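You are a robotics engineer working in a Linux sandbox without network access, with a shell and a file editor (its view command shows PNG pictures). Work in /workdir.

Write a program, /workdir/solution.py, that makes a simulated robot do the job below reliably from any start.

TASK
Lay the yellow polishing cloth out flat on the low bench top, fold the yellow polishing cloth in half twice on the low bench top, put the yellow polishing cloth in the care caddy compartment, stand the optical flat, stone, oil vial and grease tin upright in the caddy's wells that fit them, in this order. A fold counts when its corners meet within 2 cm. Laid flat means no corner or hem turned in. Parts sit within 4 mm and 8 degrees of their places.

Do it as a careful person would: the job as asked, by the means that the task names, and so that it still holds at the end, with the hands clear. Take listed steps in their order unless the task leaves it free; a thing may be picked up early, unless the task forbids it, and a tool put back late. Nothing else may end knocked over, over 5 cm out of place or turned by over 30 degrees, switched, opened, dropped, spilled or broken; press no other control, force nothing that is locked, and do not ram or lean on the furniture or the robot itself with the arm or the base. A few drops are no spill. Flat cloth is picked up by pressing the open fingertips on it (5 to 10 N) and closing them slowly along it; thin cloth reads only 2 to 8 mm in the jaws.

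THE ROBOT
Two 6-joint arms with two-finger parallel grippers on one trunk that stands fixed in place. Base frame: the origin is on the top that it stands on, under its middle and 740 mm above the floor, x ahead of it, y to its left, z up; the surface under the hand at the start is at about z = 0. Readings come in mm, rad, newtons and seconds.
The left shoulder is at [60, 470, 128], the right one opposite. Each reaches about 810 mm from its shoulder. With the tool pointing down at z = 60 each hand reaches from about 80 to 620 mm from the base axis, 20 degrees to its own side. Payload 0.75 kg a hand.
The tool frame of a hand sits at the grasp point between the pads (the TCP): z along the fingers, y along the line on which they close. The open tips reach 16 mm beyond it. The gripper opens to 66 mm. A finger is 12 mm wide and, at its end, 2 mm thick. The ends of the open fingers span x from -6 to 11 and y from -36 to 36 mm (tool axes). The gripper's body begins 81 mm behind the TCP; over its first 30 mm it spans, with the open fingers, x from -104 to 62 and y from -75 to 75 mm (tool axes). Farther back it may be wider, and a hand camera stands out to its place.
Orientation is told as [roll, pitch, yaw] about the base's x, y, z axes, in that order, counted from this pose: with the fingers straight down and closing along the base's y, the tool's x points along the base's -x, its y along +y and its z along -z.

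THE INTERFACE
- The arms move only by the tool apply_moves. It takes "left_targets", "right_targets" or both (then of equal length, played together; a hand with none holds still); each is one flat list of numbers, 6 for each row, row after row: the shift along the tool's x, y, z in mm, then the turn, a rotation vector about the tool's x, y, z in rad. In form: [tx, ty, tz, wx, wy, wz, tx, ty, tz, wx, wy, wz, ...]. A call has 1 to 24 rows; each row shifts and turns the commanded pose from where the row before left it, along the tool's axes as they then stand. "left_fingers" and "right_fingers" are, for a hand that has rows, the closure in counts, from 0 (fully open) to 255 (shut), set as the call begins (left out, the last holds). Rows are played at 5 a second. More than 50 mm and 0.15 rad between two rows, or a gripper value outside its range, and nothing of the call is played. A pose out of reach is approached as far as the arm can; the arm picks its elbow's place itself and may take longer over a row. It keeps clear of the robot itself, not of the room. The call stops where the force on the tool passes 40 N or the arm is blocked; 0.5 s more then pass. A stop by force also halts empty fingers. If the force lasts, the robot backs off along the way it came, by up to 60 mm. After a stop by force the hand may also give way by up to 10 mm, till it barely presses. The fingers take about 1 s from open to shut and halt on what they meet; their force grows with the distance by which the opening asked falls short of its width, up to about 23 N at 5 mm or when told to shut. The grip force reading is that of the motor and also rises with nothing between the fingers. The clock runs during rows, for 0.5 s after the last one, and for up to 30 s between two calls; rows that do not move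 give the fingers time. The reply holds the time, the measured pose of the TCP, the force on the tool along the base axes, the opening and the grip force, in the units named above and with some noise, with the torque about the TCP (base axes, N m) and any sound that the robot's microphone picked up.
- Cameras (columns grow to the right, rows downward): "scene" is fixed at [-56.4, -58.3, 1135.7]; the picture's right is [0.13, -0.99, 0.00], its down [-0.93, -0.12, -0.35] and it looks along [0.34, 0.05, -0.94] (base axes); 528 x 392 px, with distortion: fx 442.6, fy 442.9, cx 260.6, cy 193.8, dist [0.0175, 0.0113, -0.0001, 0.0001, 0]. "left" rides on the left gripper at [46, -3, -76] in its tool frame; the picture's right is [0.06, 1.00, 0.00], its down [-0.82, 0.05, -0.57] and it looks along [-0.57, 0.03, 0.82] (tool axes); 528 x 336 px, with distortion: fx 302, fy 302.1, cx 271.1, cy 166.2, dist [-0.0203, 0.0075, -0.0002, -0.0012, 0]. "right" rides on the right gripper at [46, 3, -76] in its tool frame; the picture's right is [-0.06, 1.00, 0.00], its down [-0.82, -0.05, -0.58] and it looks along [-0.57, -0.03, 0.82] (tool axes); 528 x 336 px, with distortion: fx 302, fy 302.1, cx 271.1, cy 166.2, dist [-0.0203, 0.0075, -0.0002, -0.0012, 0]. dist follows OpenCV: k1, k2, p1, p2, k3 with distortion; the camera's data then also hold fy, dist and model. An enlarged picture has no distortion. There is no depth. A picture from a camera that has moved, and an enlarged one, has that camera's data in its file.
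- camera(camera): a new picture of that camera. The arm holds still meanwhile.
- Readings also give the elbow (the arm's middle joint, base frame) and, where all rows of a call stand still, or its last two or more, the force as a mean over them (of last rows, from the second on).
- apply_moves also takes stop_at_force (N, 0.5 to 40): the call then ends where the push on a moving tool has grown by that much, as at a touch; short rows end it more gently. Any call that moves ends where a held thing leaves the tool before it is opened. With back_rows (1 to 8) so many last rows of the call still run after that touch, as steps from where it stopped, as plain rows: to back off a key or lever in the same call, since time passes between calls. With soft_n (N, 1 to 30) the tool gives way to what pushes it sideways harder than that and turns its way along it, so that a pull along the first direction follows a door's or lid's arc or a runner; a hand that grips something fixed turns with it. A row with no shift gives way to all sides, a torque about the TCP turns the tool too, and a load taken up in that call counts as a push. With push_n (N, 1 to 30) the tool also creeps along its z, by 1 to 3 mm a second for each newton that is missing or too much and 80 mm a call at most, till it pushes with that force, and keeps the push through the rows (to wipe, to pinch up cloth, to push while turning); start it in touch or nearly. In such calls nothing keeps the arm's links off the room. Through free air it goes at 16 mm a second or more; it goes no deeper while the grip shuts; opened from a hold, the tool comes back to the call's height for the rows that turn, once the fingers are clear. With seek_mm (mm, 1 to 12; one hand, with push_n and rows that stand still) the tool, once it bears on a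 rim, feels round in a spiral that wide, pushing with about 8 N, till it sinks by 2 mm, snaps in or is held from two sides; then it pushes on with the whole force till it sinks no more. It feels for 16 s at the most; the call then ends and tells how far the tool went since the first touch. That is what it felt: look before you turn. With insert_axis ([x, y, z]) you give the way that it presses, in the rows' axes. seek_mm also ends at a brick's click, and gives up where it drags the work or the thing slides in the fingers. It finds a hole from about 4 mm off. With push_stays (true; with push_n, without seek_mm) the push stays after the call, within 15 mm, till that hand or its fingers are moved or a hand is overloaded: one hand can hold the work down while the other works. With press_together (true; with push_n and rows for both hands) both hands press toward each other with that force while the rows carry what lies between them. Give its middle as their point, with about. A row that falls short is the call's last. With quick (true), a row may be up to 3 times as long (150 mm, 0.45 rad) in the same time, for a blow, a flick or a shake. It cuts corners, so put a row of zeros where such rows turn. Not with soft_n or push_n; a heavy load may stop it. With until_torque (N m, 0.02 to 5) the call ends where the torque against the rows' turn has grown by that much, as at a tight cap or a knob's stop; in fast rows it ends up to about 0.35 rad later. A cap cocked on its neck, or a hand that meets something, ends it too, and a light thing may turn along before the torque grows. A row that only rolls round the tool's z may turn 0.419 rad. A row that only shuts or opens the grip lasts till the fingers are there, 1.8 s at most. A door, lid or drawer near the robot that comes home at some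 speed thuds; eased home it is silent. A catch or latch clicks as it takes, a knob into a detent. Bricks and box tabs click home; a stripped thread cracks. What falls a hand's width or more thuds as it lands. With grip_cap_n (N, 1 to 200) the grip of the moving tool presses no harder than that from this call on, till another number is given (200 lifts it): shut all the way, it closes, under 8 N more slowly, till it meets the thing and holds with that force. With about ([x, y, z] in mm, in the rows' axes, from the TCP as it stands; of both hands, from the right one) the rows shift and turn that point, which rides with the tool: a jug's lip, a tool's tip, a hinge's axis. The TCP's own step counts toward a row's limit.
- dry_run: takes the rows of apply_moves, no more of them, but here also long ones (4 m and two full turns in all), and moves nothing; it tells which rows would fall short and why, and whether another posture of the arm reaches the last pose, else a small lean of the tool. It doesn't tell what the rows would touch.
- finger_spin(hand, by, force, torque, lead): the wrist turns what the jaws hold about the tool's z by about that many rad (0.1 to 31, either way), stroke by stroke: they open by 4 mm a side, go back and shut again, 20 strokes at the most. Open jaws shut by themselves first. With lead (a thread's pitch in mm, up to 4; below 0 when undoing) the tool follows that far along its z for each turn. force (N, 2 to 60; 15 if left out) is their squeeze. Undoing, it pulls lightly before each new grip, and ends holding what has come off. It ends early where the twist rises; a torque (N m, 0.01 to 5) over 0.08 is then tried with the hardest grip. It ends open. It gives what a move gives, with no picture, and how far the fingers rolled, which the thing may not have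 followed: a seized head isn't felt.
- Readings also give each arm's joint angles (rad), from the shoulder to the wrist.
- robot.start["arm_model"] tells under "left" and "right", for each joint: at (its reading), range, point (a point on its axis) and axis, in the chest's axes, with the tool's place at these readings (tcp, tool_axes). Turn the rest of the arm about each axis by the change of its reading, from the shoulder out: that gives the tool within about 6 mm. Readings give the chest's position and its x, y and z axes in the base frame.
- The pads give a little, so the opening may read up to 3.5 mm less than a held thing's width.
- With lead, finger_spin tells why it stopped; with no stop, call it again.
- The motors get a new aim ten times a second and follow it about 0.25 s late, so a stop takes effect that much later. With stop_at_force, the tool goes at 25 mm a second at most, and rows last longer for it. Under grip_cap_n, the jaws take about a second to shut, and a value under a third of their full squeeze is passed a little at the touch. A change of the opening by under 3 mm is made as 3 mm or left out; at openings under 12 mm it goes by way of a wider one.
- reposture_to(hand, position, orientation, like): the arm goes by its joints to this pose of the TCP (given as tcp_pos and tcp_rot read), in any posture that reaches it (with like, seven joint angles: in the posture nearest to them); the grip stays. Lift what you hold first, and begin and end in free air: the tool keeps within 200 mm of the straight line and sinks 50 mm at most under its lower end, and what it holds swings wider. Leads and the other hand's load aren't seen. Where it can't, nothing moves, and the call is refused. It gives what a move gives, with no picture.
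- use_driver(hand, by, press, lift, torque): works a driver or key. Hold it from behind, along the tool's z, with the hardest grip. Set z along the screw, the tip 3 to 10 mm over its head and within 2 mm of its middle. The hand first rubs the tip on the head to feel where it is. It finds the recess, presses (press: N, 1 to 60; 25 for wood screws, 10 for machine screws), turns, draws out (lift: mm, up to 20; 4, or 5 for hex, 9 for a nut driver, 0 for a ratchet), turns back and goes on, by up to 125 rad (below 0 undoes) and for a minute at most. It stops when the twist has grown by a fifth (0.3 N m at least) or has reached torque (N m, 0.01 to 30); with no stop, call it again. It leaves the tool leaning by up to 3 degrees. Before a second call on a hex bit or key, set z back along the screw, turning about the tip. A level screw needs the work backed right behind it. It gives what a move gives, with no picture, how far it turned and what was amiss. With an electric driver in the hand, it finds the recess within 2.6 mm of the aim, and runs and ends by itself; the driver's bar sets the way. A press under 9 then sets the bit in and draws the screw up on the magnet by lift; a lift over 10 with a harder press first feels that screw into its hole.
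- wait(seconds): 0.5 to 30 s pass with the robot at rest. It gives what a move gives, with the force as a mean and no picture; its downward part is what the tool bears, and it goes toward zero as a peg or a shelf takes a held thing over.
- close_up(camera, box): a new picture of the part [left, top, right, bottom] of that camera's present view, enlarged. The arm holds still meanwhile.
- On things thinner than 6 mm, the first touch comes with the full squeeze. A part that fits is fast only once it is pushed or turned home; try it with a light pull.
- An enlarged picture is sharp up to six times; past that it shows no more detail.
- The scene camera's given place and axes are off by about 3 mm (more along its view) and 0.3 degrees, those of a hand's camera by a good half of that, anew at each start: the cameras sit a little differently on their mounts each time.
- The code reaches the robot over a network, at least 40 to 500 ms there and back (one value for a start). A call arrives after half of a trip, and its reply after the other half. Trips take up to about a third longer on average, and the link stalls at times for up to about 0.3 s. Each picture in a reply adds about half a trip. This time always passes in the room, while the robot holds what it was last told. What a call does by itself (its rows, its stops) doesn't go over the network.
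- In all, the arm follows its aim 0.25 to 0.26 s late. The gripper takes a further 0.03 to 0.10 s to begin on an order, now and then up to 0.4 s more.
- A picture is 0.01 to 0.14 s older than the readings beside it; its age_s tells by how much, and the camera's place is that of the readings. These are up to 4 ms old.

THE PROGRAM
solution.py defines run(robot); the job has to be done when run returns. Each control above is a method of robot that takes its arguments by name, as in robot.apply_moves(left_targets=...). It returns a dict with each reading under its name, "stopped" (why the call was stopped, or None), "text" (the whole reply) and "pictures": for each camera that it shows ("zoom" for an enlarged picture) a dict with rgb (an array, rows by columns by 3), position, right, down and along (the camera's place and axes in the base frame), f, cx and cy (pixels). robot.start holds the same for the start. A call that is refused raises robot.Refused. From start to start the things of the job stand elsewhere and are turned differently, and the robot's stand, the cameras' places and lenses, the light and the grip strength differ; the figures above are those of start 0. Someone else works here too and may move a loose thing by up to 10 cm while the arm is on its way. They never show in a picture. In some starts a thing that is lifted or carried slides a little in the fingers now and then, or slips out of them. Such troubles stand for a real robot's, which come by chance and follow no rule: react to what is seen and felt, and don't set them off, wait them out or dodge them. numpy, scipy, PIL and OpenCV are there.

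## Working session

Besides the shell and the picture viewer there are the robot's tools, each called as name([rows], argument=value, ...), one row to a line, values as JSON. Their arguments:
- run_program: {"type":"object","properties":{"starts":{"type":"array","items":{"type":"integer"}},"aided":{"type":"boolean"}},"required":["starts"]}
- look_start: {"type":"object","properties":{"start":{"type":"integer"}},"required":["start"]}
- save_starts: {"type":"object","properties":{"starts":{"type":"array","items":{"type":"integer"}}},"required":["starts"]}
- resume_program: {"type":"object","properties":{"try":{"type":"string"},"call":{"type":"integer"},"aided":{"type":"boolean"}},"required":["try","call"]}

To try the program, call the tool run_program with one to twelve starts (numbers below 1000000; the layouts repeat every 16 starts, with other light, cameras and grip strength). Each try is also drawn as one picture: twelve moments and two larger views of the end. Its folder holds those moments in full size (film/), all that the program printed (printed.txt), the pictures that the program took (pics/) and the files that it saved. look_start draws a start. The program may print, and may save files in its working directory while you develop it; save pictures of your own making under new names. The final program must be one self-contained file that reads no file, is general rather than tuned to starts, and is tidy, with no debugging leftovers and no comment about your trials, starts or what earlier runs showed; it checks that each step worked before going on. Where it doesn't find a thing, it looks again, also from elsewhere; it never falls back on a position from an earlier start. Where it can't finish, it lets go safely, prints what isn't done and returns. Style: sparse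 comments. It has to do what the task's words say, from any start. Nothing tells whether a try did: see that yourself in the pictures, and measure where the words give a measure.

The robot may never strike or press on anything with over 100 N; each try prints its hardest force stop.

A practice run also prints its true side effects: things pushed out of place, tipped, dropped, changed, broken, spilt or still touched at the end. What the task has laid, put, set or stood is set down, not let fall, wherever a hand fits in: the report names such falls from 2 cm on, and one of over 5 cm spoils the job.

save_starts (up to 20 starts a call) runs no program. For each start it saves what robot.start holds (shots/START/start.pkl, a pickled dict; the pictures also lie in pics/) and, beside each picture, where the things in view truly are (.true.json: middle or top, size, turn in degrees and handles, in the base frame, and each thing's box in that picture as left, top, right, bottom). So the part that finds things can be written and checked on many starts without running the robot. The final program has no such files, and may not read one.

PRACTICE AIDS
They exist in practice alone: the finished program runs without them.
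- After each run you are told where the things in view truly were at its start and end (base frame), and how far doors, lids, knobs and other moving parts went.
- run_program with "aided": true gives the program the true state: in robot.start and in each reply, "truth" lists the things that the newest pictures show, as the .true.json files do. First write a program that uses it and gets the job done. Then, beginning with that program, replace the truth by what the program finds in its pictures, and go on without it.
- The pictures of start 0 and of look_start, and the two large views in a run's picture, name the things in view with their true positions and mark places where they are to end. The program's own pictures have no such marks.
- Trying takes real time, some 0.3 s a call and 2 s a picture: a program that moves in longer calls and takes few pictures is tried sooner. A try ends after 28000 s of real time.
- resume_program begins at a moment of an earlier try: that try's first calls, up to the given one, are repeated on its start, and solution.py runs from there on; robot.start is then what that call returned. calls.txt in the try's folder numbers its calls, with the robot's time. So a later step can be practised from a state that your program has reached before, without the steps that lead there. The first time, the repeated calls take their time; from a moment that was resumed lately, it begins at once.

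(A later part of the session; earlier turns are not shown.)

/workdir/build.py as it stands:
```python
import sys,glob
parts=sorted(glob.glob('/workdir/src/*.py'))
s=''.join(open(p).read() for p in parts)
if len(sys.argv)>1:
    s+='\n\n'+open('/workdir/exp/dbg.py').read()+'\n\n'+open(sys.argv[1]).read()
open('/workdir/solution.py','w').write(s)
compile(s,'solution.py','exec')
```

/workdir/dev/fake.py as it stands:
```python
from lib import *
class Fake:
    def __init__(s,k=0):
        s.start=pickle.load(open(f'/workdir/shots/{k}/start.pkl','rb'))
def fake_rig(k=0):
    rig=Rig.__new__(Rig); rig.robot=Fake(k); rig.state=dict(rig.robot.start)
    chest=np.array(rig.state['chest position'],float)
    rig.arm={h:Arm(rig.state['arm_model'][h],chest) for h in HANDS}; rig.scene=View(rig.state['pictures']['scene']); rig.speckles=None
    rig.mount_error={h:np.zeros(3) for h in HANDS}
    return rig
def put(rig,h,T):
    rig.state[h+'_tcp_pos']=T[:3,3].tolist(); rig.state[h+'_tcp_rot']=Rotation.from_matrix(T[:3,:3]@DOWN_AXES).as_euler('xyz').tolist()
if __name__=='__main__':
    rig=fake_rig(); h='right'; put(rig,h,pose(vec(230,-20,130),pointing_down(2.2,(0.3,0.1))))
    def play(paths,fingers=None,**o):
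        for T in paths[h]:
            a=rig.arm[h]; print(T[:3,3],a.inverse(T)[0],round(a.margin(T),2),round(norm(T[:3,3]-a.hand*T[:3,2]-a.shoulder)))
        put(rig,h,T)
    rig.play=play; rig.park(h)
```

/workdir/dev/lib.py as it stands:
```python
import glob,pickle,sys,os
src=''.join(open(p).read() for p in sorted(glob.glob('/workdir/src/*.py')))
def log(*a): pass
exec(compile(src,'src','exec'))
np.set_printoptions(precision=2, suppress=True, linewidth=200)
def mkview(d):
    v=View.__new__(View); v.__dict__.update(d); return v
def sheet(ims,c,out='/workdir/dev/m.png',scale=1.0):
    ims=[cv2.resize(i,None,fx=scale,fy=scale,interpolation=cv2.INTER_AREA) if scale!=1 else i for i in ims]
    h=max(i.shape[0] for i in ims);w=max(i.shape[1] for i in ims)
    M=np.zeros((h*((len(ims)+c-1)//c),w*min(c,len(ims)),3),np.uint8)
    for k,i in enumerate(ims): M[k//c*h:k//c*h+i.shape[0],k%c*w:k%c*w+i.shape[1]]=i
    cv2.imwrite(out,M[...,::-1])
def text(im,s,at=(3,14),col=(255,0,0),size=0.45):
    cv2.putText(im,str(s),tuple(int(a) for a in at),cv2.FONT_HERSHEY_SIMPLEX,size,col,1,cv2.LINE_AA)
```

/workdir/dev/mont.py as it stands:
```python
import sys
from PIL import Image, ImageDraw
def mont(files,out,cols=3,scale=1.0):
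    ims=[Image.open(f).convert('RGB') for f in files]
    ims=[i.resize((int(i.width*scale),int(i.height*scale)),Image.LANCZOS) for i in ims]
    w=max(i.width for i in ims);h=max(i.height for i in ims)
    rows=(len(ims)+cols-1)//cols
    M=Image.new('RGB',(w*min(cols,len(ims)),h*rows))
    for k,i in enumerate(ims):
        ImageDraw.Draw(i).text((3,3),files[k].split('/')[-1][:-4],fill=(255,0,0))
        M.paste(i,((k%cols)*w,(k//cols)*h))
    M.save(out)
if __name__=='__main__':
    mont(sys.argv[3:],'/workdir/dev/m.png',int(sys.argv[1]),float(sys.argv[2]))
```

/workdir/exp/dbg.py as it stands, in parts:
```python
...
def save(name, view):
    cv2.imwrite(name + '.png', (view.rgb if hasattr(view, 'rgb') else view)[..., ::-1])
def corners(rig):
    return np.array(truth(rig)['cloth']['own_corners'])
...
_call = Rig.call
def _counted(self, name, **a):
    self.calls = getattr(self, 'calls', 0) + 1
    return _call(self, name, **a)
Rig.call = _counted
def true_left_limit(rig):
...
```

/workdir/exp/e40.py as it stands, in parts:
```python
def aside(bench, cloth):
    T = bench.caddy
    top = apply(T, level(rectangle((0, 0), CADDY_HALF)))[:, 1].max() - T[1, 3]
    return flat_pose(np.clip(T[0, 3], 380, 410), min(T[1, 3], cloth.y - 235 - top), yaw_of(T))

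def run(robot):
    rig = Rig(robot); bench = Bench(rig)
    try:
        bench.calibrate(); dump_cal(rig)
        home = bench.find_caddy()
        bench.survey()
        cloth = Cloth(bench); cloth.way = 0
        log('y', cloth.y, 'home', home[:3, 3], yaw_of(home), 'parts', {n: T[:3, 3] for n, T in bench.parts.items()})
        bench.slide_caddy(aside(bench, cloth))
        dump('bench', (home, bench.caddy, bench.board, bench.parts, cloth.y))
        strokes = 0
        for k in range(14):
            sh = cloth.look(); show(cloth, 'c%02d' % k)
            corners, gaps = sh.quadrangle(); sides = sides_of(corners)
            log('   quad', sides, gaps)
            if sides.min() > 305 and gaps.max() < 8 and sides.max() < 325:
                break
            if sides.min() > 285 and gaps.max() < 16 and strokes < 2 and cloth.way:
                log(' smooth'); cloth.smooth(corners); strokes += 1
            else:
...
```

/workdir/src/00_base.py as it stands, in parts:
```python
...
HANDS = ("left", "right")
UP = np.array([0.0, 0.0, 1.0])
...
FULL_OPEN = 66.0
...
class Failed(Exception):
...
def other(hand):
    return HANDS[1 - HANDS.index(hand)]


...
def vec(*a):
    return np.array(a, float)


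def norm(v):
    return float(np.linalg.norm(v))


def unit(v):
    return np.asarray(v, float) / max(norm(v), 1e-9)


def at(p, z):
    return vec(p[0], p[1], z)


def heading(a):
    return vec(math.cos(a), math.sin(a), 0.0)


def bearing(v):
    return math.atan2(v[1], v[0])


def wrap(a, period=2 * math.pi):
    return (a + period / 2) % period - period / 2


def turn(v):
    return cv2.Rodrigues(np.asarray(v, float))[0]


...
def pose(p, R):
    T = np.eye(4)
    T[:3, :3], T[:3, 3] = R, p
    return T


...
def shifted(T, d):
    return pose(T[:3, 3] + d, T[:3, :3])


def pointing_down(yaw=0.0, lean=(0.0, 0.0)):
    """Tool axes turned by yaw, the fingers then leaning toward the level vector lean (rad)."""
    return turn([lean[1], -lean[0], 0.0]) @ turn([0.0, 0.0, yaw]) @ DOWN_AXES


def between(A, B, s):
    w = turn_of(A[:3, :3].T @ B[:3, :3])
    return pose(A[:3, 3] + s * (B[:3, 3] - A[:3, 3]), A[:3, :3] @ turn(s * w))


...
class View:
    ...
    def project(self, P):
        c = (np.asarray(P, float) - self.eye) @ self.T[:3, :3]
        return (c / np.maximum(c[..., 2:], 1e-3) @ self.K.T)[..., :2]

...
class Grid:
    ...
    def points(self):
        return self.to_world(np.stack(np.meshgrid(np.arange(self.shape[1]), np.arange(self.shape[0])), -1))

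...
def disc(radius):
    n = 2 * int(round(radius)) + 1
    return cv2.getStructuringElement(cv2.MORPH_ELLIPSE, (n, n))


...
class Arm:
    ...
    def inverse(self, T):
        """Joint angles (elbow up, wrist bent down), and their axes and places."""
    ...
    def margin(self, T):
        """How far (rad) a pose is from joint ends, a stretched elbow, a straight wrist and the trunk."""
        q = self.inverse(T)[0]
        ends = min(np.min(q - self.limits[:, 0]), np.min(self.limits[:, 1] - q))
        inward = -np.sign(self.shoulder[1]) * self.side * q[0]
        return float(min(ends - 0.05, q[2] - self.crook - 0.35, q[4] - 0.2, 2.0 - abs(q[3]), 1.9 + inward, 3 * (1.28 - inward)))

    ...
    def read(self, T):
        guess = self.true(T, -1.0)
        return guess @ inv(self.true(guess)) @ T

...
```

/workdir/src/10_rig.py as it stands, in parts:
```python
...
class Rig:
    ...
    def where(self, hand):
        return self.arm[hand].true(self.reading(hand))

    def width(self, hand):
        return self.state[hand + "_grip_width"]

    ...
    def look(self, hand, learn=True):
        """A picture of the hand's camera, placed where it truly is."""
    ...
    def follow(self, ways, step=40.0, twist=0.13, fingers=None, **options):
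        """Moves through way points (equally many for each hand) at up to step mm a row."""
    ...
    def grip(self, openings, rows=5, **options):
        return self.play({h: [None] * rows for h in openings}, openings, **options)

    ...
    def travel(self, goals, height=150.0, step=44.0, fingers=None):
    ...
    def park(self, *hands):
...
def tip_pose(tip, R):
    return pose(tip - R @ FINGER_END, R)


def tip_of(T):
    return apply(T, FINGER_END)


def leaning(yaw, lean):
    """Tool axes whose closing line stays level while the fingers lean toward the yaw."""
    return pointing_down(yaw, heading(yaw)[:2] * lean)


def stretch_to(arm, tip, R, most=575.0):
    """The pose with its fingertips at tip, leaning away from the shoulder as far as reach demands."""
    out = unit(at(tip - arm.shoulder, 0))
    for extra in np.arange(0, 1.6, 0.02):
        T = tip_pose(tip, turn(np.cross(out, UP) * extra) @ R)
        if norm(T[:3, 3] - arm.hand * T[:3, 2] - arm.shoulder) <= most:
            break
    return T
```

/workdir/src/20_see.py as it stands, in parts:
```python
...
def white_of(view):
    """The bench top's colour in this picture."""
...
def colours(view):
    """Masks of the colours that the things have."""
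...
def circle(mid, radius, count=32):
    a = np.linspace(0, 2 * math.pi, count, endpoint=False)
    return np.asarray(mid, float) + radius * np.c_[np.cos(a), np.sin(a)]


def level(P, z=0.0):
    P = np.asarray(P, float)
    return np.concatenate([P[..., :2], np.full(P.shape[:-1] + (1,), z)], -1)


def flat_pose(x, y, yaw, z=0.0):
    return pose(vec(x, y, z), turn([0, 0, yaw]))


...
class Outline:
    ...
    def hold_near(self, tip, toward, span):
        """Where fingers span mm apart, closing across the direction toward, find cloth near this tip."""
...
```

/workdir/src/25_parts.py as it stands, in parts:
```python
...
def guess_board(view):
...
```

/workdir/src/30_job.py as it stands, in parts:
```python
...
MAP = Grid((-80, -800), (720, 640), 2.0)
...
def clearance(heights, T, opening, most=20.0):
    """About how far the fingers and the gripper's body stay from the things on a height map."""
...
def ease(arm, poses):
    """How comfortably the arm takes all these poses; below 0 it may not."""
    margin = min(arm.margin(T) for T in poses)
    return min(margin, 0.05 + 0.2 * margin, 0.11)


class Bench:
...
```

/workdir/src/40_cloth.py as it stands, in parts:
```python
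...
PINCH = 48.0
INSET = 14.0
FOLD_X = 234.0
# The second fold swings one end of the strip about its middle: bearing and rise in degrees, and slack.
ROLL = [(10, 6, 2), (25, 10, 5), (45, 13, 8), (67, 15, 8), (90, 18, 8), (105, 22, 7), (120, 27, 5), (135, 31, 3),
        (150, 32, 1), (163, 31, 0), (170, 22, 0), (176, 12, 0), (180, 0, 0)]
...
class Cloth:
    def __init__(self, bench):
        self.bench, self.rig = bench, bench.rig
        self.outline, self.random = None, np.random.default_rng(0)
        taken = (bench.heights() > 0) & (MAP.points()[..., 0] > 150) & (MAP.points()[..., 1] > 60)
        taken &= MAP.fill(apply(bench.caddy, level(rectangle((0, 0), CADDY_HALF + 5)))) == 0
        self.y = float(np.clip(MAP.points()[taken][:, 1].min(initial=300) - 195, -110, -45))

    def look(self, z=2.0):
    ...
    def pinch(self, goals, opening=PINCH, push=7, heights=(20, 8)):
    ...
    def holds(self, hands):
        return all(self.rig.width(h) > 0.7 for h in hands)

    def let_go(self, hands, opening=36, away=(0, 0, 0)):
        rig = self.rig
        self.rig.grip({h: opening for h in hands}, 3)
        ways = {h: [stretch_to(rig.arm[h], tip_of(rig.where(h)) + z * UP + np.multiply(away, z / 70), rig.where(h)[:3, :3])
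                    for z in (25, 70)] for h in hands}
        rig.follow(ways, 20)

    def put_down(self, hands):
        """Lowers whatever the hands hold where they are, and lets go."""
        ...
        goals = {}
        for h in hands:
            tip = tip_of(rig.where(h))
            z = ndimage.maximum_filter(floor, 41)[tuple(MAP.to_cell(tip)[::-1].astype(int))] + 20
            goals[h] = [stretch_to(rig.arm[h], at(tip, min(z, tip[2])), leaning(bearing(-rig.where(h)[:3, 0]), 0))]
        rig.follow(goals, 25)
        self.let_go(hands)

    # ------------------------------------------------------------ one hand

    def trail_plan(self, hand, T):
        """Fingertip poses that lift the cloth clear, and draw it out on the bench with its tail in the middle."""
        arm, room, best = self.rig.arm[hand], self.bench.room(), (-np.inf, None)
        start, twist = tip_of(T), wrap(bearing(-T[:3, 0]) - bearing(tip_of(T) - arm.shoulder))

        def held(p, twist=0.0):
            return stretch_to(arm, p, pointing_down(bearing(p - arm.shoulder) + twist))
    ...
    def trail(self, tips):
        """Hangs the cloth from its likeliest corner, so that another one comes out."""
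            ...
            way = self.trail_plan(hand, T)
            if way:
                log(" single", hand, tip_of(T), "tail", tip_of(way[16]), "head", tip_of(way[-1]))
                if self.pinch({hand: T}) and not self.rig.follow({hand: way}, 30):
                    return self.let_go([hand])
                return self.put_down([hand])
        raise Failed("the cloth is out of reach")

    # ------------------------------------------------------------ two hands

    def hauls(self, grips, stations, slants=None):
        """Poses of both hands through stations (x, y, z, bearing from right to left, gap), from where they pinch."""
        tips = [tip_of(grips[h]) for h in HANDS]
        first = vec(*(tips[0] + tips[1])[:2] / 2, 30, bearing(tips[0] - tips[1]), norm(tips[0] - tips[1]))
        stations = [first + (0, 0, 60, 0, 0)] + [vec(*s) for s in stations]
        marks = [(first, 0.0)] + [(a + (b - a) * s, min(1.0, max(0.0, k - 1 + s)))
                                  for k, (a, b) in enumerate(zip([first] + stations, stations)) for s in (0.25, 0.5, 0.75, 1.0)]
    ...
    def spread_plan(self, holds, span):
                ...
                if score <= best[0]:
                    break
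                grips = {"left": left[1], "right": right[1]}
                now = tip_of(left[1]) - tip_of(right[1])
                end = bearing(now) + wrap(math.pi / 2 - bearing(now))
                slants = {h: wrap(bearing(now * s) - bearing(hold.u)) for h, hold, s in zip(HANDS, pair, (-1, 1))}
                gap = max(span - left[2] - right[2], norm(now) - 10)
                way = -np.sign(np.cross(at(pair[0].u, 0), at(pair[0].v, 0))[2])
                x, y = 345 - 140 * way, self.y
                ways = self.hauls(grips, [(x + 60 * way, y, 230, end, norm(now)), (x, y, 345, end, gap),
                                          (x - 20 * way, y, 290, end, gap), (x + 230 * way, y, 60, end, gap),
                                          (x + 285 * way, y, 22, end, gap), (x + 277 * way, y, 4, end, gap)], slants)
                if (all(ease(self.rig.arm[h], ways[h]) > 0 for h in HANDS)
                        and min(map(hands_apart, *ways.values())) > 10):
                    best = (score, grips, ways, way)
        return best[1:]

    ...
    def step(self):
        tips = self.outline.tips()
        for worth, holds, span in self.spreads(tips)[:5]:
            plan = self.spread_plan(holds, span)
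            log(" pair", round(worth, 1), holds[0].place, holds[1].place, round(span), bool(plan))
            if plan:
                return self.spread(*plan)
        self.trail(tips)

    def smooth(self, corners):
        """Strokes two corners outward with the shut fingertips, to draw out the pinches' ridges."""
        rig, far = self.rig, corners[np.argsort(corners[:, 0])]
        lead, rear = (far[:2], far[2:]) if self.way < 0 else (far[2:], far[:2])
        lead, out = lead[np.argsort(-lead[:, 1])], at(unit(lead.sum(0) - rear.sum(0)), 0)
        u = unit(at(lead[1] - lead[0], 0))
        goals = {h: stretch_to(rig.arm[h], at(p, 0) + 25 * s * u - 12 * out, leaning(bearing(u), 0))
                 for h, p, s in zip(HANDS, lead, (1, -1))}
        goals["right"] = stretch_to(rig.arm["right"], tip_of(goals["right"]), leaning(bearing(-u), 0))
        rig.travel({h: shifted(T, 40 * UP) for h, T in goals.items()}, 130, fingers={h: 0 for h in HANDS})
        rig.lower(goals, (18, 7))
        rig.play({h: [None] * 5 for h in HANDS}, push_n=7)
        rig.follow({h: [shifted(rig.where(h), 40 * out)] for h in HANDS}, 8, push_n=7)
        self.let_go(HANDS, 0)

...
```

```bash
cd /workdir/dev && cat > air.py <<'E'
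from fake import *
rig=fake_rig(0); arm=rig.arm['right']
for S in ((330,0),(380,0),(340,40),(380,-40)):
    print('spot',S,'holder',[ (z,round(rig.arm['left'].margin(stretch_to(rig.arm['left'],at(S,z),pointing_down(bearing(at(S,0)-rig.arm['left'].shoulder)))),2)) for z in (540,580,620)])
    for b in (60,80,100,120,140,160):
        row=[]
        for z in (150,260,400):
            for lean,back in ((1.45,0),(1.45,90),(1.0,190)):
                R=leaning(math.radians(b),lean)
                ms=[arm.margin(tip_pose(at(S,z)-back*heading(math.radians(b))+d,R)) for d in level(circle((0,0),40,6))]
                row.append(min(ms))
        q=arm.inverse(tip_pose(at(S,260),leaning(math.radians(b),1.45)))[0]
        print('  ',b,np.array(row),q)
E
python3 air.py
```

```text
spot (330, 0) holder [(540, 0.29), (580, 0.32), (620, 0.09)]
   60 [-1.14 -1.14 -0.2  -1.13 -1.13  0.01 -0.1  -0.09  0.01] [ 1.05  0.01  2.04 -3.13  0.36  3.13]
   80 [-0.5  -0.38  0.43 -0.17 -0.06  0.6   0.27  0.4   0.79] [ 0.84  0.07  1.97  2.05  0.63 -2.21]
   100 [0.07 0.21 0.85 0.27 0.36 0.68 0.57 0.55 0.42] [ 0.7   0.23  1.75  1.67  1.04 -1.97]
   120 [ 0.42  0.46  0.51  0.48  0.47  0.29  0.09  0.13 -0.34] [ 0.65  0.45  1.4   1.49  1.42 -1.84]
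   140 [ 0.14 -0.34 -0.34 -0.28 -0.34 -0.34 -0.34 -0.34 -0.34] [ 0.65  0.75  0.89  1.43  1.78 -1.66]
   160 [-0.34 -0.34 -0.34 -0.34 -0.34 -0.34 -0.34 -0.34 -0.34] [ 0.7   1.11  0.21  1.58  2.11 -1.35]
spot (380, 0) holder [(540, 0.33), (580, 0.3), (620, -0.34)]
   60 [-1.11 -1.1  -0.17 -1.08 -1.07  0.22 -0.09 -0.09  0.69] [ 0.93  0.09  1.94  2.8   0.36 -2.83]
   80 [-0.33 -0.23  0.52 -0.02  0.06  0.68  0.38  0.51  0.76] [ 0.74  0.18  1.82  1.92  0.7  -2.1 ]
   100 [0.18 0.29 0.81 0.34 0.41 0.64 0.39 0.56 0.16] [ 0.63  0.35  1.56  1.61  1.1  -1.89]
   120 [ 0.31  0.3   0.21  0.32  0.29 -0.34 -0.34 -0.34 -0.34] [ 0.59  0.6   1.15  1.46  1.49 -1.74]
   140 [-0.34 -0.34 -0.34 -0.34 -0.34 -0.34 -0.34 -0.34 -0.34] [ 0.6   1.1   0.21  1.52  1.86 -1.33]
   160 [-0.34 -0.34 -0.34 -0.34 -0.34 -0.34 -0.34 -0.34 -0.34] [ 0.65  1.13  0.21  1.58  2.15 -1.37]
spot (340, 40) holder [(540, 0.33), (580, 0.32), (620, 0.29)]
   60 [-1.09 -1.09 -0.16 -1.04 -1.04 -0.02 -0.09 -0.09 -0.02] [ 1.08  0.13  1.89 -3.04  0.33  3.05]
   80 [-0.52 -0.43  0.35 -0.19 -0.1   0.52  0.24  0.34  0.86] [ 0.89  0.18  1.82  2.05  0.57 -2.19]
   100 [0.07 0.18 0.83 0.28 0.34 0.76 0.42 0.56 0.37] [ 0.76  0.33  1.59  1.66  0.98 -1.91]
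   120 [ 0.34  0.37  0.45  0.38  0.46  0.03 -0.34 -0.34 -0.34] [ 0.7   0.57  1.21  1.49  1.38 -1.75]
   140 [-0.34 -0.34 -0.34 -0.34 -0.34 -0.34 -0.34 -0.34 -0.34] [ 0.7   0.98  0.44  1.48  1.76 -1.44]
   160 [-0.34 -0.34 -0.34 -0.34 -0.34 -0.34 -0.34 -0.34 -0.34] [ 0.74  1.13  0.21  1.56  2.07 -1.37]
spot (380, -40) holder [(540, 0.32), (580, 0.03), (620, -0.34)]
   60 [-1.02 -0.99 -0.07 -0.91 -0.85  0.28 -0.06 -0.04  0.73] [ 0.85 -0.    2.06  2.64  0.41 -2.7 ]
   80 [-0.27 -0.14  0.62  0.03  0.13  0.79  0.44  0.56  0.65] [ 0.66  0.1   1.93  1.88  0.78 -2.11]
   100 [0.22 0.34 0.74 0.36 0.43 0.56 0.55 0.55 0.23] [ 0.55  0.28  1.67  1.6   1.18 -1.93]
   120 [ 0.39  0.35  0.3   0.51  0.35 -0.34 -0.34 -0.34 -0.34] [ 0.52  0.52  1.29  1.45  1.55 -1.81]
   140 [-0.15 -0.34 -0.34 -0.34 -0.34 -0.34 -0.34 -0.34 -0.34] [ 0.54  0.86  0.68  1.45  1.9  -1.58]
   160 [-0.34 -0.34 -0.34 -0.34 -0.34 -0.34 -0.34 -0.34 -0.37] [ 0.6   1.12  0.21  1.6   2.2  -1.36]
```

```bash
cd /workdir && python3 - <<'E'
s=open('src/10_rig.py').read()
a=s.index('def stretch_to(')
s=s[:a]+'''def stretch_to(arm, tip, R, most=575.0):
    """The pose with its fingertips at tip, leaning as far as the arm's reach demands."""
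    forward = heading(np.sign(arm.shoulder[1]) * (math.pi / 2 - 1.23))
    for _ in range(70):
        T = tip_pose(tip, R)
        w = T[:3, 3] - arm.hand * T[:3, 2] - arm.shoulder
        if w @ forward < 0:
            way = -forward
        elif norm(w) > most or (w[2] > 250 and arm.inverse(T)[0][4] > 2.0):
            way = unit(at(w, 0))
        else:
            break
        R = turn(np.cross(way, UP) * 0.025) @ R
    return T
'''
open('src/10_rig.py','w').write(s)

s=open('src/20_see.py').read()
s+='''

def low_rays(view, near):
    """Rays to the lowest tips of the hanging cloth, the lowest first; near is a point about under it."""
    mask = cv2.morphologyEx(colours(view)["yellow"].astype(np.uint8), cv2.MORPH_OPEN, disc(1))
    contours = cv2.findContours(mask, cv2.RETR_EXTERNAL, cv2.CHAIN_APPROX_NONE)[0]
    uv = max(contours, key=cv2.contourArea, default=np.zeros((0, 1, 2)))[:, 0].astype(float)
    if len(uv) < 120:
        return []
    rays, ahead = view.rays(ndimage.gaussian_filter1d(uv, 1.5, axis=0, mode="wrap")), unit(at(near - view.eye, 0))
    P = view.eye + rays * ((near - view.eye) @ ahead / (rays @ ahead))[:, None]
    z = P[:, 2]
    low = np.flatnonzero((z == ndimage.minimum_filter1d(z, 41, mode="wrap")) & (z < z.min() + 45))
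    return [(view.eye, P[i]) for i in low[np.argsort(z[low])]]


def crossing(a, b):
    """Where two rays, each given by two points, pass closest, and by how much they miss."""
    u, v = unit(a[1] - a[0]), unit(b[1] - b[0])
    s, t = np.linalg.lstsq(np.c_[u, -v], b[0] - a[0], rcond=None)[0]
    p, q = a[0] + s * u, b[0] + t * v
    return (p + q) / 2, norm(p - q)
'''
open('src/20_see.py','w').write(s)

s=open('src/40_cloth.py').read()
a=s.index('    # ------------------------------------------------------------ one hand'); b=s.index('    # ------------------------------------------------------------ two hands')
s=s[:a]+'''    # ------------------------------------------------------------ bringing the corners out

    def lift_way(self, hand, T):
        """Poses that lift the cloth clear of the bench and let it hang over the middle."""
        arm, start = self.rig.arm[hand], tip_of(T)
        twist, out = wrap(bearing(-T[:3, 0]) - bearing(start - arm.shoulder)), at(start - arm.shoulder, 0)
        top = at(arm.shoulder + unit(out) * np.clip(norm(out), 330, 540), 520)
        stations = np.array([[*at(start, 40), twist], [*at(start, 200), 0.6 * twist], [*top, 0], [*HANG, 0]])
        marks = [a + (b - a) * s for a, b in zip(stations, stations[1:]) for s in (0, 0.25, 0.5, 0.75)] + [stations[-1]]
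        return [stretch_to(arm, m[:3], pointing_down(bearing(m[:3] - arm.shoulder) + m[3])) for m in marks]

    def lift(self, tips):
        """Hangs the cloth from one hand, taking it near a tip of its outline."""
        heights, options = self.bench.heights(), []
        for tip in tips:
            spot = self.outline.hold_near(tip["at"], tip["inward"], PINCH)
            worth = tip["own"] - tip["angle"] + 1.5 * self.random.random()
            for hand, off, flip, lean in itertools.product(HANDS, (-0.6, 0, 0.6), (0, math.pi), np.arange(-0.6, 0.61, 0.2)):
                arm, T = self.rig.arm[hand], tip_pose(at(spot, 0), leaning(bearing(tip["inward"]) + off + flip, lean))
                comfort = ease(arm, [T, shifted(T, 50 * UP)])
                if comfort > 0 and clearance(heights, T, PINCH) > 8:
                    options.append((worth + 4 * comfort - abs(lean) - 0.4 * abs(off) - 0.15 * abs(arm.inverse(T)[0][5]), hand, T))
        for _, hand, T in sorted(options, key=lambda option: -option[0])[:30]:
            way = self.lift_way(hand, T)
            if ease(self.rig.arm[hand], way) > 0:
                log(" lift", hand, tip_of(T))
                if self.pinch({hand: T}) and not self.rig.follow({hand: way}, 30) and self.holds([hand]):
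                    return hand
                return self.put_down([hand])
        raise Failed("the cloth is out of reach")

    def catch(self, hand):
        """Takes the hanging cloth's lowest tip, which is one of its corners."""
        rig, inward = self.rig, -np.sign(self.rig.arm[hand].shoulder[1])
        near, rays = at(HANG, 270), []
        for place, yaw, back in ((70, 78, 190), (118, 112, 160)):
            T = tip_pose(near - back * heading(inward * math.radians(place)), leaning(inward * math.radians(yaw), 1.0))
            T = stretch_to(rig.arm[hand], tip_of(T), T[:3, :3], 590)
            rig.travel({hand: T}, 100, fingers={hand: FULL_OPEN})
            view = rig.look(hand, learn=False)
            rays.append(low_rays(view, near))
            dbg_low(view, rays[-1])
            near = at(near, np.clip(rays[-1][0][1][2], 160, 380)) if rays[-1] else near
        tips = [(p[2] + 2 * miss, p) for p, miss in itertools.starmap(crossing, itertools.product(*rays))
                if miss < 16 and norm((p - HANG)[:2]) < 150]
        log("  catch", [crossing(*r) for r in itertools.product(*rays)])
        if not tips:
            return False
        tip = min(tips, key=lambda t: t[0])[1]
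        for yaw in inward * np.radians((105, 95, 115, 85, 125)):
            way = [tip_pose(tip + 20 * UP + s * heading(yaw), leaning(yaw, 1.45)) for s in (-90, 20)]
            if ease(rig.arm[hand], way) > 0:
                rig.follow({hand: way[:1]}, 30)
                rig.follow({hand: way[1:]}, 16)
                dbg_low(rig.look(hand, learn=False), [(0, tip)])
                rig.grip({hand: 0}, 6)
                log("  caught", rig.width(hand), tip_of(rig.where(hand)) - tip)
                return self.holds([hand])
        return False

    def draw_out(self):
        """Lays the cloth, which hangs between the hands, on the bench with its flaps trailing."""
        rig = self.rig
        gap = norm(tip_of(rig.where("left")) - tip_of(rig.where("right"))) - 12
        y, ways = min(self.y, self.limit - 55 - gap / 2), {}
        for hand, side in zip(HANDS, (1, -1)):
            arm, now = rig.arm[hand], rig.where(hand)
            way = [stretch_to(arm, vec(x, y + side * gap / 2, z), pointing_down(-side * 1.2))
                   for x, z in ((480, 340), (580, 300), (500, 255), (420, 205), (350, 135), (290, 60), (250, 14))]
            ways[hand] = [between(now, way[0], s) for s in (0.25, 0.5, 0.75)] + way
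        log("  draw", gap, y, [round(ease(rig.arm[h], ways[h]), 2) for h in HANDS])
        if rig.follow(ways, 22):
            return self.put_down(HANDS)
        self.let_go(HANDS)

    def shake_out(self, tips):
        hand = self.lift(tips)
        if hand is None:
            return
        for _ in range(2):
            if self.catch(other(hand)):
                return self.draw_out()
        self.rig.park(other(hand))
        arm = self.rig.arm[hand]
        self.rig.follow({hand: [stretch_to(arm, vec(x, self.y, z), pointing_down(bearing(HANG - arm.shoulder)))
                                for x, z in ((480, 420), (400, 220), (280, 30))]}, 25)
        self.let_go([hand])

'''+s[b:]
s=s.replace("        self.trail(tips)\n","        self.shake_out(tips)\n")
s=s.replace("FOLD_X = 234.0\n","FOLD_X = 234.0\nHANG = vec(340, 0, 580)\n")
s=s.replace('''        self.y = float(np.clip(MAP.points()[taken][:, 1].min(initial=300) - 195, -110, -45))
''','''        self.limit = float(np.clip(MAP.points()[taken][:, 1].min(initial=230), 85, 230))
        self.y, self.way = min(self.limit - 195, -45), 0
''')
s=s.replace("x, y = 345 - 140 * way, self.y","x, y = 350 - 175 * way, self.y")
s=s.replace('''        goals = {h: stretch_to(rig.arm[h], at(p, 0) + 25 * s * u - 12 * out, leaning(bearing(u), 0))
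                 for h, p, s in zip(HANDS, lead, (1, -1))}
        goals["right"] = stretch_to(rig.arm["right"], tip_of(goals["right"]), leaning(bearing(-u), 0))
''','''        goals = {h: shifted(stretch_to(rig.arm[h], at(p, 0) + 25 * s * u + 28 * out, leaning(bearing(s * u), 0)), -40 * out)
                 for h, p, s in zip(HANDS, lead, (1, -1))}
''')
open('src/40_cloth.py','w').write(s)

s=open('exp/dbg.py').read()
s=s.replace("    return _call(self, name, **a)\n","    r = _call(self, name, **a)\n    if r.get('stopped'): log('    STOP', self.calls, r['stopped'], [self.width(h) for h in HANDS])\n    return r\n")
s+='''
_n = [0]
def dbg_low(view, rays):
    im = view.rgb.copy()
    for r in rays: cv2.circle(im, tuple(view.project(r[1]).astype(int).tolist()), 5, (255, 0, 0), 1)
    _n[0] += 1; save('low%02d' % _n[0], im[::-1, ::-1])
'''
open('exp/dbg.py','w').write(s)
s=open('exp/e40.py').read()
s=s.replace("cloth.y - 235 - top","cloth.limit - 500 - top").replace("; cloth.way = 0","").replace("range(14)","range(7)")
open('exp/e41.py','w').write(s)
E
cat > dev/cplan2.py <<'E'
from fake import *
import lib, time
def log(*a): print(*a)
lib.log=log; lib.dbg_low=lambda *a:None
rig=fake_rig(0); rig.white=rig.scene.white=white_of(rig.scene)
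b=Bench(rig); b.caddy=flat_pose(400,-470,0); b.board=guess_board(rig.scene); c=Cloth(b)
worst=[9]
def play(paths,fingers=None,**o):
    for h,p in paths.items():
        for T in p:
            if T is not None:
                m=rig.arm[h].margin(T); worst[0]=min(worst[0],m)
                if m<0.0: print('   bad',h,tip_of(T),rig.arm[h].inverse(T)[0],round(m,2))
                put(rig,h,T)
rig.play=play
rig.look=lambda h,learn=True: h
rig.width=lambda h:3
for holder in HANDS:
  for lim in (130,230):
    c.limit=lim; c.y=min(lim-195,-45)
    for tip in ((340,0,160),(400,50,300),(280,-50,300),(400,-50,400),(280,60,380)):
        tip=vec(*tip); worst[0]=9
        rig.park()
        put(rig,holder,c.lift_way(holder,pose(vec(400,0,16),pointing_down(0)))[-1])
        lib.low_rays=lambda h,near:[(rig.where(h)[:3,3],tip)]
        lib.log=lambda *a:None
        ok=c.catch(other(holder)); c.draw_out(); rig.park()
        print(holder,lim,tip,ok,round(worst[0],2))
E
cd dev && python3 cplan2.py 2>&1 | cut -c1-150 | head -70
```

```text
left 130 [340.   0. 160.] True 0.28
left 130 [400.  50. 300.] True 0.3
left 130 [280. -50. 300.] True 0.29
left 130 [400. -50. 400.] True 0.18
left 130 [280.  60. 380.] True 0.18
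left 230 [340.   0. 160.] True 0.28
left 230 [400.  50. 300.] True 0.3
left 230 [280. -50. 300.] True 0.31
left 230 [400. -50. 400.] True 0.18
left 230 [280.  60. 380.] True 0.18
right 130 [340.   0. 160.] True 0.28
right 130 [400.  50. 300.] True 0.29
right 130 [280. -50. 300.] True 0.3
right 130 [400. -50. 400.] True 0.17
right 130 [280.  60. 380.] True 0.17
right 230 [340.   0. 160.] True 0.28
right 230 [400.  50. 300.] True 0.3
right 230 [280. -50. 300.] True 0.29
right 230 [400. -50. 400.] True 0.17
right 230 [280.  60. 380.] True 0.17
```

```bash
cd /workdir && python3 build.py exp/e41.py
```

```text
(no output)
```

run_program(starts=[0,3,4,6,9], aided=true)

```text
start 0: the program ran to its end; ended at 442 s after 221 calls; force stops 0; side effects: none; picture: runs/057_start0/film.png
truly, at the start (base frame, mm): yellow polishing cloth middle [420.0, 336.0, 20.0], its own corners [[476.0, 338.0, 1.0], [420.0, 444.0, 16.0], [404.0, 343.0, 84.0], [357.0, 239.0, 1.0]], 24% lying open; low bench top top [230.0, -200.0, 0.0], turned 90.0 degrees; care caddy compartment top [417.0, -125.0, 5.0], turned 161.0 degrees; wooden care caddy middle [405.0, -158.0, 11.0], turned 161.0 degrees; round optical flat middle [302.0, 496.0, 34.0], turned -50.0 degrees; red deburring stone middle [232.0, 338.0, 35.0], turned 44.0 degrees; small oil vial middle [245.0, 252.0, 54.0], turned 174.0 degrees; small grease tin middle [267.0, 402.0, 36.0], turned 88.0 degrees; grey care kit board middle [266.0, 375.0, 9.0], turned 88.0 degrees
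truly, at the end (base frame, mm): yellow polishing cloth middle [416.0, -422.0, 12.0], its own corners [[341.0, -352.0, 6.0], [365.0, -334.0, 10.0], [362.0, -324.0, 13.0], [366.0, -328.0, 6.0]], 25% lying open; low bench top top [230.0, -200.0, 0.0], turned 90.0 degrees; care caddy compartment top [417.0, -414.0, 5.0], turned 160.0 degrees; wooden care caddy middle [405.0, -447.0, 11.0], turned 160.0 degrees; round optical flat middle [302.0, 496.0, 34.0], turned -50.0 degrees; red deburring stone middle [232.0, 338.0, 35.0], turned 44.0 degrees; small oil vial middle [245.0, 252.0, 54.0], turned 174.0 degrees; small grease tin middle [267.0, 402.0, 36.0], turned 88.0 degrees; grey care kit board middle [266.0, 375.0, 9.0], turned 88.0 degrees
done 6 441.4

start 3: the program ran to its end; ended at 367 s after 201 calls; force stops 0; side effects: none; picture: runs/057_start3/film.png
truly, at the start (base frame, mm): yellow polishing cloth middle [539.0, 371.0, 20.0], its own corners [[598.0, 403.0, 3.0], [514.0, 431.0, 1.0], [492.0, 428.0, 34.0], [562.0, 249.0, 1.0]], 24% lying open; low bench top top [280.0, -200.0, 0.0], turned 90.0 degrees; care caddy compartment top [460.0, -242.0, 5.0], turned 10.0 degrees; wooden care caddy middle [454.0, -208.0, 11.0], turned 10.0 degrees; round optical flat middle [344.0, 466.0, 34.0], turned 7.0 degrees; red deburring stone middle [331.0, 397.0, 35.0], turned 177.0 degrees; small oil vial middle [162.0, 305.0, 14.0], turned 67.0 degrees; small grease tin middle [323.0, 237.0, 18.0], turned -112.0 degrees; grey care kit board middle [288.0, 359.0, 9.0], turned 68.0 degrees
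truly, at the end (base frame, mm): yellow polishing cloth middle [302.0, -50.0, 2.0], its own corners [[467.0, 94.0, 1.0], [445.0, -217.0, 5.0], [132.0, -192.0, 1.0], [162.0, 119.0, 5.0]], 99% lying open; low bench top top [280.0, -200.0, 0.0], turned 90.0 degrees; care caddy compartment top [420.0, -495.0, 5.0], turned 11.0 degrees; wooden care caddy middle [413.0, -461.0, 11.0], turned 11.0 degrees; round optical flat middle [344.0, 466.0, 34.0], turned 7.0 degrees; red deburring stone middle [331.0, 397.0, 35.0], turned 177.0 degrees; small oil vial middle [162.0, 305.0, 14.0], turned 67.0 degrees; small grease tin middle [323.0, 237.0, 18.0], turned -112.0 degrees; grey care kit board middle [288.0, 359.0, 9.0], turned 68.0 degrees
not flat

start 4: the program ran to its end; ended at 409 s after 199 calls; force stops 0; side effects: none; picture: runs/057_start4/film.png
truly, at the start (base frame, mm): yellow polishing cloth middle [447.0, 386.0, 19.0], its own corners [[493.0, 380.0, 1.0], [451.0, 470.0, 1.0], [510.0, 340.0, 1.0], [386.0, 249.0, 1.0]], 22% lying open; low bench top top [180.0, -150.0, 0.0], turned 90.0 degrees; care caddy compartment top [344.0, -243.0, 5.0], turned -13.0 degrees; wooden care caddy middle [352.0, -209.0, 11.0], turned -13.0 degrees; round optical flat middle [231.0, 529.0, 22.0], turned -2.0 degrees; red deburring stone middle [124.0, 329.0, 17.0], turned 177.0 degrees; small oil vial middle [206.0, 187.0, 14.0], turned 173.0 degrees; small grease tin middle [226.0, 366.0, 36.0], turned 158.0 degrees; grey care kit board middle [194.0, 357.0, 9.0], turned 81.0 degrees
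truly, at the end (base frame, mm): yellow polishing cloth middle [407.0, -43.0, 2.0], its own corners [[234.0, 90.0, 7.0], [511.0, 125.0, 1.0], [583.0, -173.0, 1.0], [277.0, -222.0, 1.0]], 97% lying open; low bench top top [180.0, -150.0, 0.0], turned 90.0 degrees; care caddy compartment top [375.0, -553.0, 5.0], turned -12.0 degrees; wooden care caddy middle [382.0, -519.0, 11.0], turned -12.0 degrees; round optical flat middle [231.0, 529.0, 22.0], turned -2.0 degrees; red deburring stone middle [124.0, 329.0, 17.0], turned 177.0 degrees; small oil vial middle [206.0, 187.0, 14.0], turned 173.0 degrees; small grease tin middle [226.0, 366.0, 36.0], turned 158.0 degrees; grey care kit board middle [194.0, 357.0, 9.0], turned 81.0 degrees
not flat

start 6: the program ran to its end; ended at 452 s after 204 calls; force stops 0; side effects: none; picture: runs/057_start6/film.png
truly, at the start (base frame, mm): yellow polishing cloth middle [459.0, 325.0, 19.0], its own corners [[507.0, 325.0, 1.0], [454.0, 419.0, 1.0], [518.0, 327.0, 14.0], [424.0, 189.0, 1.0]], 21% lying open; low bench top top [230.0, -200.0, 0.0], turned 90.0 degrees; care caddy compartment top [388.0, -300.0, 5.0], turned -84.0 degrees; wooden care caddy middle [423.0, -296.0, 11.0], turned -84.0 degrees; round optical flat middle [293.0, 235.0, 34.0], turned 90.0 degrees; red deburring stone middle [229.0, 221.0, 35.0], turned -28.0 degrees; small oil vial middle [217.0, 145.0, 14.0], turned -70.0 degrees; small grease tin middle [269.0, 310.0, 36.0], turned 144.0 degrees; grey care kit board middle [251.0, 276.0, 9.0], turned 110.0 degrees
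truly, at the end (base frame, mm): yellow polishing cloth middle [364.0, -78.0, 2.0], its own corners [[523.0, -229.0, 7.0], [513.0, 82.0, 1.0], [216.0, 80.0, 1.0], [211.0, -234.0, 5.0]], 98% lying open; low bench top top [230.0, -200.0, 0.0], turned 90.0 degrees; care caddy compartment top [377.0, -521.0, 5.0], turned -83.0 degrees; wooden care caddy middle [412.0, -517.0, 11.0], turned -83.0 degrees; round optical flat middle [293.0, 235.0, 34.0], turned 90.0 degrees; small oil vial middle [217.0, 145.0, 14.0], turned -70.0 degrees; small grease tin middle [269.0, 310.0, 36.0], turned 144.0 degrees; grey care kit board middle [251.0, 276.0, 9.0], turned 110.0 degrees
not flat

start 9: the program ran to its end; ended at 459 s after 204 calls; force stops 0; side effects: none; picture: runs/057_start9/film.png
truly, at the start (base frame, mm): yellow polishing cloth middle [509.0, 318.0, 18.0], its own corners [[553.0, 319.0, 1.0], [501.0, 398.0, 1.0], [573.0, 329.0, 5.0], [446.0, 218.0, 1.0]], 22% lying open; low bench top top [230.0, -200.0, 0.0], turned 90.0 degrees; care caddy compartment top [442.0, -281.0, 5.0], turned -8.0 degrees; wooden care caddy middle [447.0, -246.0, 11.0], turned -8.0 degrees; round optical flat middle [258.0, 430.0, 34.0], turned 174.0 degrees; red deburring stone middle [308.0, 295.0, 9.0], turned 164.0 degrees; small oil vial middle [202.0, 218.0, 54.0], turned 142.0 degrees; small grease tin middle [173.0, 361.0, 18.0], turned -105.0 degrees; grey care kit board middle [241.0, 320.0, 9.0], turned 74.0 degrees
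truly, at the end (base frame, mm): yellow polishing cloth middle [354.0, -51.0, 2.0], its own corners [[205.0, 105.0, 1.0], [486.0, 78.0, 1.0], [508.0, -207.0, 1.0], [204.0, -204.0, 2.0]], 97% lying open; low bench top top [230.0, -200.0, 0.0], turned 90.0 degrees; care caddy compartment top [407.0, -516.0, 5.0], turned -8.0 degrees; wooden care caddy middle [412.0, -481.0, 11.0], turned -8.0 degrees; round optical flat middle [258.0, 430.0, 34.0], turned 174.0 degrees; red deburring stone middle [308.0, 295.0, 9.0], turned 164.0 degrees; small oil vial middle [202.0, 218.0, 54.0], turned 142.0 degrees; small grease tin middle [173.0, 361.0, 18.0], turned -105.0 degrees; grey care kit board middle [241.0, 320.0, 9.0], turned 74.0 degrees
not flat
```

```bash
cd /workdir; cat > dev/lg.sh <<'E'
#!/bin/bash
# lg.sh RUN START [exclude-regex]
grep -v -e '^left\|^right\|spot\|^caddy\|^tow\|  grip\|towed\|area\|^y ' /workdir/runs/$1_start$2/log.txt | grep -v -e "${3:-zzzz}" | sed 's/array//g; s/^\(c[0-9][0-9]\) \[\[.*\] /\1 /; s/  */ /g' | cut -c1-${W:-150}
E
chmod +x dev/lg.sh; for s in 0 3 4 6 9; do echo == $s; dev/lg.sh 057 $s 'pinch\|laid \[[0-9]'; done; python3 dev/mont.py 7 0.45 runs/057_start{0,3,4,6,9}/c0*.png
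```

```text
== 0
c00 0.24 top 84.0
 quad [111.1 244.7 132.8 220. ] [18.1 37.1 41.2 28.3]
 lift left [392.6 218.2 0. ]
 catch [(([319.7, 65.5, 223.4]), 0.37339230642991156)]
 caught 1.8 [-5.2 17.7 29. ]
 draw 317.69754904945773 -45 [0.11, 0.11]
c01 0.52 top 31.0
 quad [ 7.9 334.4 292.5 379.5] [ 7.2 14.8 14.7 7.4]
 pair 6.9 [ 235.1 -219.9] [460.7 -0.3] 313 True
c02 0.97 top 14.0
 quad [308.4 312. 303.3 310.6] [ 0.7 13.3 4. 10.5]
 smooth
c03 0.98 top 10.0
 quad [311.8 309.4 309.7 310.4] [ 1.3 10.1 4.4 10.1]
 smooth
c04 0.96 top 10.0
 quad [311. 311.7 307.8 308. ] [10.4 1.8 10.7 4.1]
 pair 7.4 [ 250.8 -200.2] [255.5 111.2] 313 True
c05 0.98 top 11.0
 quad [313.9 313.6 303.8 317.5] [4.6 4.4 2.5 9.1]
 smooth
c06 1.0 top 8.0
 quad [314.7 313.7 312. 315.3] [3. 3.8 2.4 7.2]
 laid [[356, 120, 2], [375, -190, 2], [372, -209, 1], [365, 108, 1]] [2.8, 2.8] [([232. , 100.8, 3. ]), ([ 232.4, -191.2, 5.4])]
 rolled [[340, 132, 1], [362, 115, 2], [369, 127, 2], [356, 116, 1]] [35.8, 2.8] [([200.8, 718.5, 234. ]), ([236. , 105.3, 15.8])]
f [[340, 132, 1], [362, 115, 2], [370, 127, 2], [356, 116, 1]] sides [27.8 14.4 17.8 22.6] 0.26 top 28.0
 quad [158.1 153.1 157.4 157.5] [8.7 2. 2.4 2.1]
s [[341, -352, 6], [365, -334, 10], [362, -324, 13], [366, -328, 6]] sides [30.3 10.9 9. 34.7] 0.25 top 37.0
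 quad [145.6 143.7 174.8 173. ] [10.5 3.6 3.1 16.5] in caddy [[ 55.7 103.3]
 [-84.5 64.2]
 [-76.1 -79.3]
 [ 98. -64.5]]
== 3
c00 0.24 top 59.0
 quad [206. 129.7 263.1 134.4] [28.5 17.4 35. 37.1]
 lift left [558.5 259.5 0. ]
 catch [(([322.8, 17.2, 224.1]), 2.705833909086048)]
 caught 1.9 [-7.2 17.8 26. ]
 draw 312.16271344490036 -45 [0.11, 0.11]
c01 0.48 top 38.0
 quad [154.3 306.1 276. 256. ] [95.2 9.9 1.7 2.9]
 pair 4.3 [472.9 -30.3] [ 230.6 -217.8] 313 True
c02 0.93 top 19.0
 quad [314.3 306.7 296.1 298.7] [7.1 4.5 4.6 6.7]
 smooth
SHORT left [509.8 75.7 86. ] [510.4 83.1 55.9] call 139 []
c03 0.97 top 16.0
 quad [315.3 315. 298.7 308. ] [6.1 3.1 2.2 6. ]
 smooth
c04 0.97 top 14.0
 quad [315.2 311.8 301.3 310.3] [5.5 2.5 1.7 5.6]
 pair 7.1 [ 274.4 -228.7] [233.3 81.5] 313 True
c05 0.94 top 19.0
 quad [307. 315.4 287.7 315.4] [ 2. 4.1 9.4 13.5]
 smooth
c06 0.99 top 12.0
 quad [311.7 314.1 311.8 312.7] [ 1.1 3.3 10. 3.4]
 smooth
== 4
c00 0.22 top 61.0
 quad [ 80.7 249.3 109.7 257.5] [17.9 20.7 31.7 20.7]
 lift left [492. 477.2 0. ]
c01 0.23 top 61.0
 quad [ 78.3 246.7 113.1 251.1] [15.2 20.4 29.9 18.9]
 lift left [488.1 475.2 0. ]
 catch [(([318.7, 62.6, 193.2]), 0.6021410002440878)]
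 caught 1.8 [-4.7 17.4 23. ]
 draw 353.58555179140467 -81.79277589570233 [0.11, 0.11]
c02 0.46 top 43.0
 quad [386.7 222.4 198.5 141.2] [ 4.9 11.2 19.5 26.4]
 pair 2.6 [ 244.9 -258.6] [ 358.4 -128.9] 172 False
 lift right [ 255.5 -221.8 0. ]
 catch [(([280.3, -53. , 181.7]), 0.9410817251475725)]
 caught 1.9 [ -4.8 -15.3 28.6]
 draw 360.56551553852944 -85.28275776926472 [0.11, 0.11]
c03 0.54 top 30.0
 quad [428.7 209.6 122.8 288.6] [33.8 1.8 36.3 10.6]
 pair 5.1 [238.4 124.3] [435.2 -80. ] 284 True
c04 0.55 top 31.0
 quad [ 22.5 299.1 370.3 485. ] [41.5 23. 11.9 57.6]
 pair 6.1 [ 480.3 -206.4] [469.8 98.5] 313 True
c05 0.95 top 16.0
 quad [312.6 311.9 315.8 285.6] [ 8.8 1.1 13.9 7.2]
 smooth
SHORT left [490.9 92.8 85.6] [492.3 100.2 56.2] call 185 []
c06 0.97 top 16.0
 quad [311.9 316.4 308.8 299.4] [8.3 0.8 8.2 5.5]
 smooth
== 6
c00 0.21 top 52.0
 quad [129.5 192.3 81.9 277.8] [36.8 17.9 18.5 4.1]
 lift left [461.4 405.3 0. ]
 catch [(([288.3, 37.3, 346.8]), 2.7638195550708673), (([312. , -13.4, 359.6]), 22.718419160601076), (([339.4, -55.8, 357.7]), 15.49785204591646)]
 caught 1.4 [-7.2 17.8 26.9]
 draw 202.32470891794728 -83.0 [0.11, 0.11]
SHORT right [ 204.4 -721.7 250. ] [ 230.2 -714.4 229.1] call 91 []
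c01 0.24 top 55.0
 quad [119.6 223.8 104.7 288.1] [26.5 36.5 45.1 9.7]
 lift right [ 249.6 -202.6 0. ]
 catch [(([348. , 73.6, 259.2]), 6.052460360122712), (([326.7, 40.1, 272.1]), 21.060764108659516)]
 caught 2.0 [ -8. -18. 25.9]
 draw 275.3965963635784 -83.0 [0.11, 0.11]
c02 0.53 top 45.0
 quad [301.1 318.2 294.9 195.5] [125.7 39.6 5.1 12.7]
 pair 5.6 [237. 86.1] [478.8 -76.6] 313 True
c03 0.54 top 45.0
 quad [320.8 323.6 300.7 178.8] [116.4 37.4 7.4 19.1]
 pair 5.3 [475.8 -73.6] [223.2 86.3] 313 True
SHORT right [454.8 -77.7 83.5] [450.8 -82.6 54. ] call 145 []
c04 0.55 top 44.0
 quad [324. 325.6 303. 174.8] [113.8 36.7 10.8 18.8]
 pair 4.6 [473.6 -74.5] [264.6 75.4] 257 True
c05 0.69 top 40.0
 quad [304.5 300.7 261.2 263.9] [ 9.7 6.7 5.1 77.3]
 pair 4.1 [ 480.4 -209.7] [478.2 84.8] 313 True
c06 0.88 top 17.0
 quad [318.4 284.5 294.3 272. ] [9.4 5.4 2.1 1. ]
 pair 6.5 [ 198.4 -246.1] [185.8 61.4] 313 True
== 9
c00 0.22 top 51.0
 quad [132.5 193.7 78. 239.7] [ 9.9 45.2 2.6 21.7]
 lift left [467.6 217.5 0. ]
 catch [(([388.9, 16.2, 266.8]), 0.6587828589473492)]
 caught 1.6 [-3.5 20.9 15.1]
 draw 283.7700026248893 -45 [0.11, 0.11]
c01 0.59 top 40.0
 quad [292.9 329.1 273.9 164.7] [43.1 13.4 8.5 40. ]
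 pair 6.1 [504.9 -32.9] [ 239.3 -198.6] 313 True
c02 0.98 top 11.0
 quad [308.8 306.9 313.4 309.2] [ 2.5 1.2 14.2 6.2]
 smooth
c03 0.98 top 11.0
 quad [309.3 308.3 308.3 315.3] [ 5.6 0.8 20.8 4.4]
 pair 7.7 [208.5 122.8] [ 224.6 -185.8] 313 True
c04 0.97 top 16.0
 quad [307.7 314. 297.7 314.3] [ 7.8 19.8 4.8 2.7]
 pair 7.3 [509.7 102.6] [206.3 100.5] 313 True
c05 0.98 top 11.0
 quad [310.4 310.8 303.8 316.5] [ 3.3 3.9 17.8 3.7]
 pair 6.6 [207.7 107.3] [ 204.3 -202.9] 313 True
c06 0.98 top 12.0
 quad [306.5 311.5 306.3 317. ] [ 4. 3.8 18.9 4.4]
 pair 6.6 [207.3 110.6] [ 202.4 -197.7] 313 True
```

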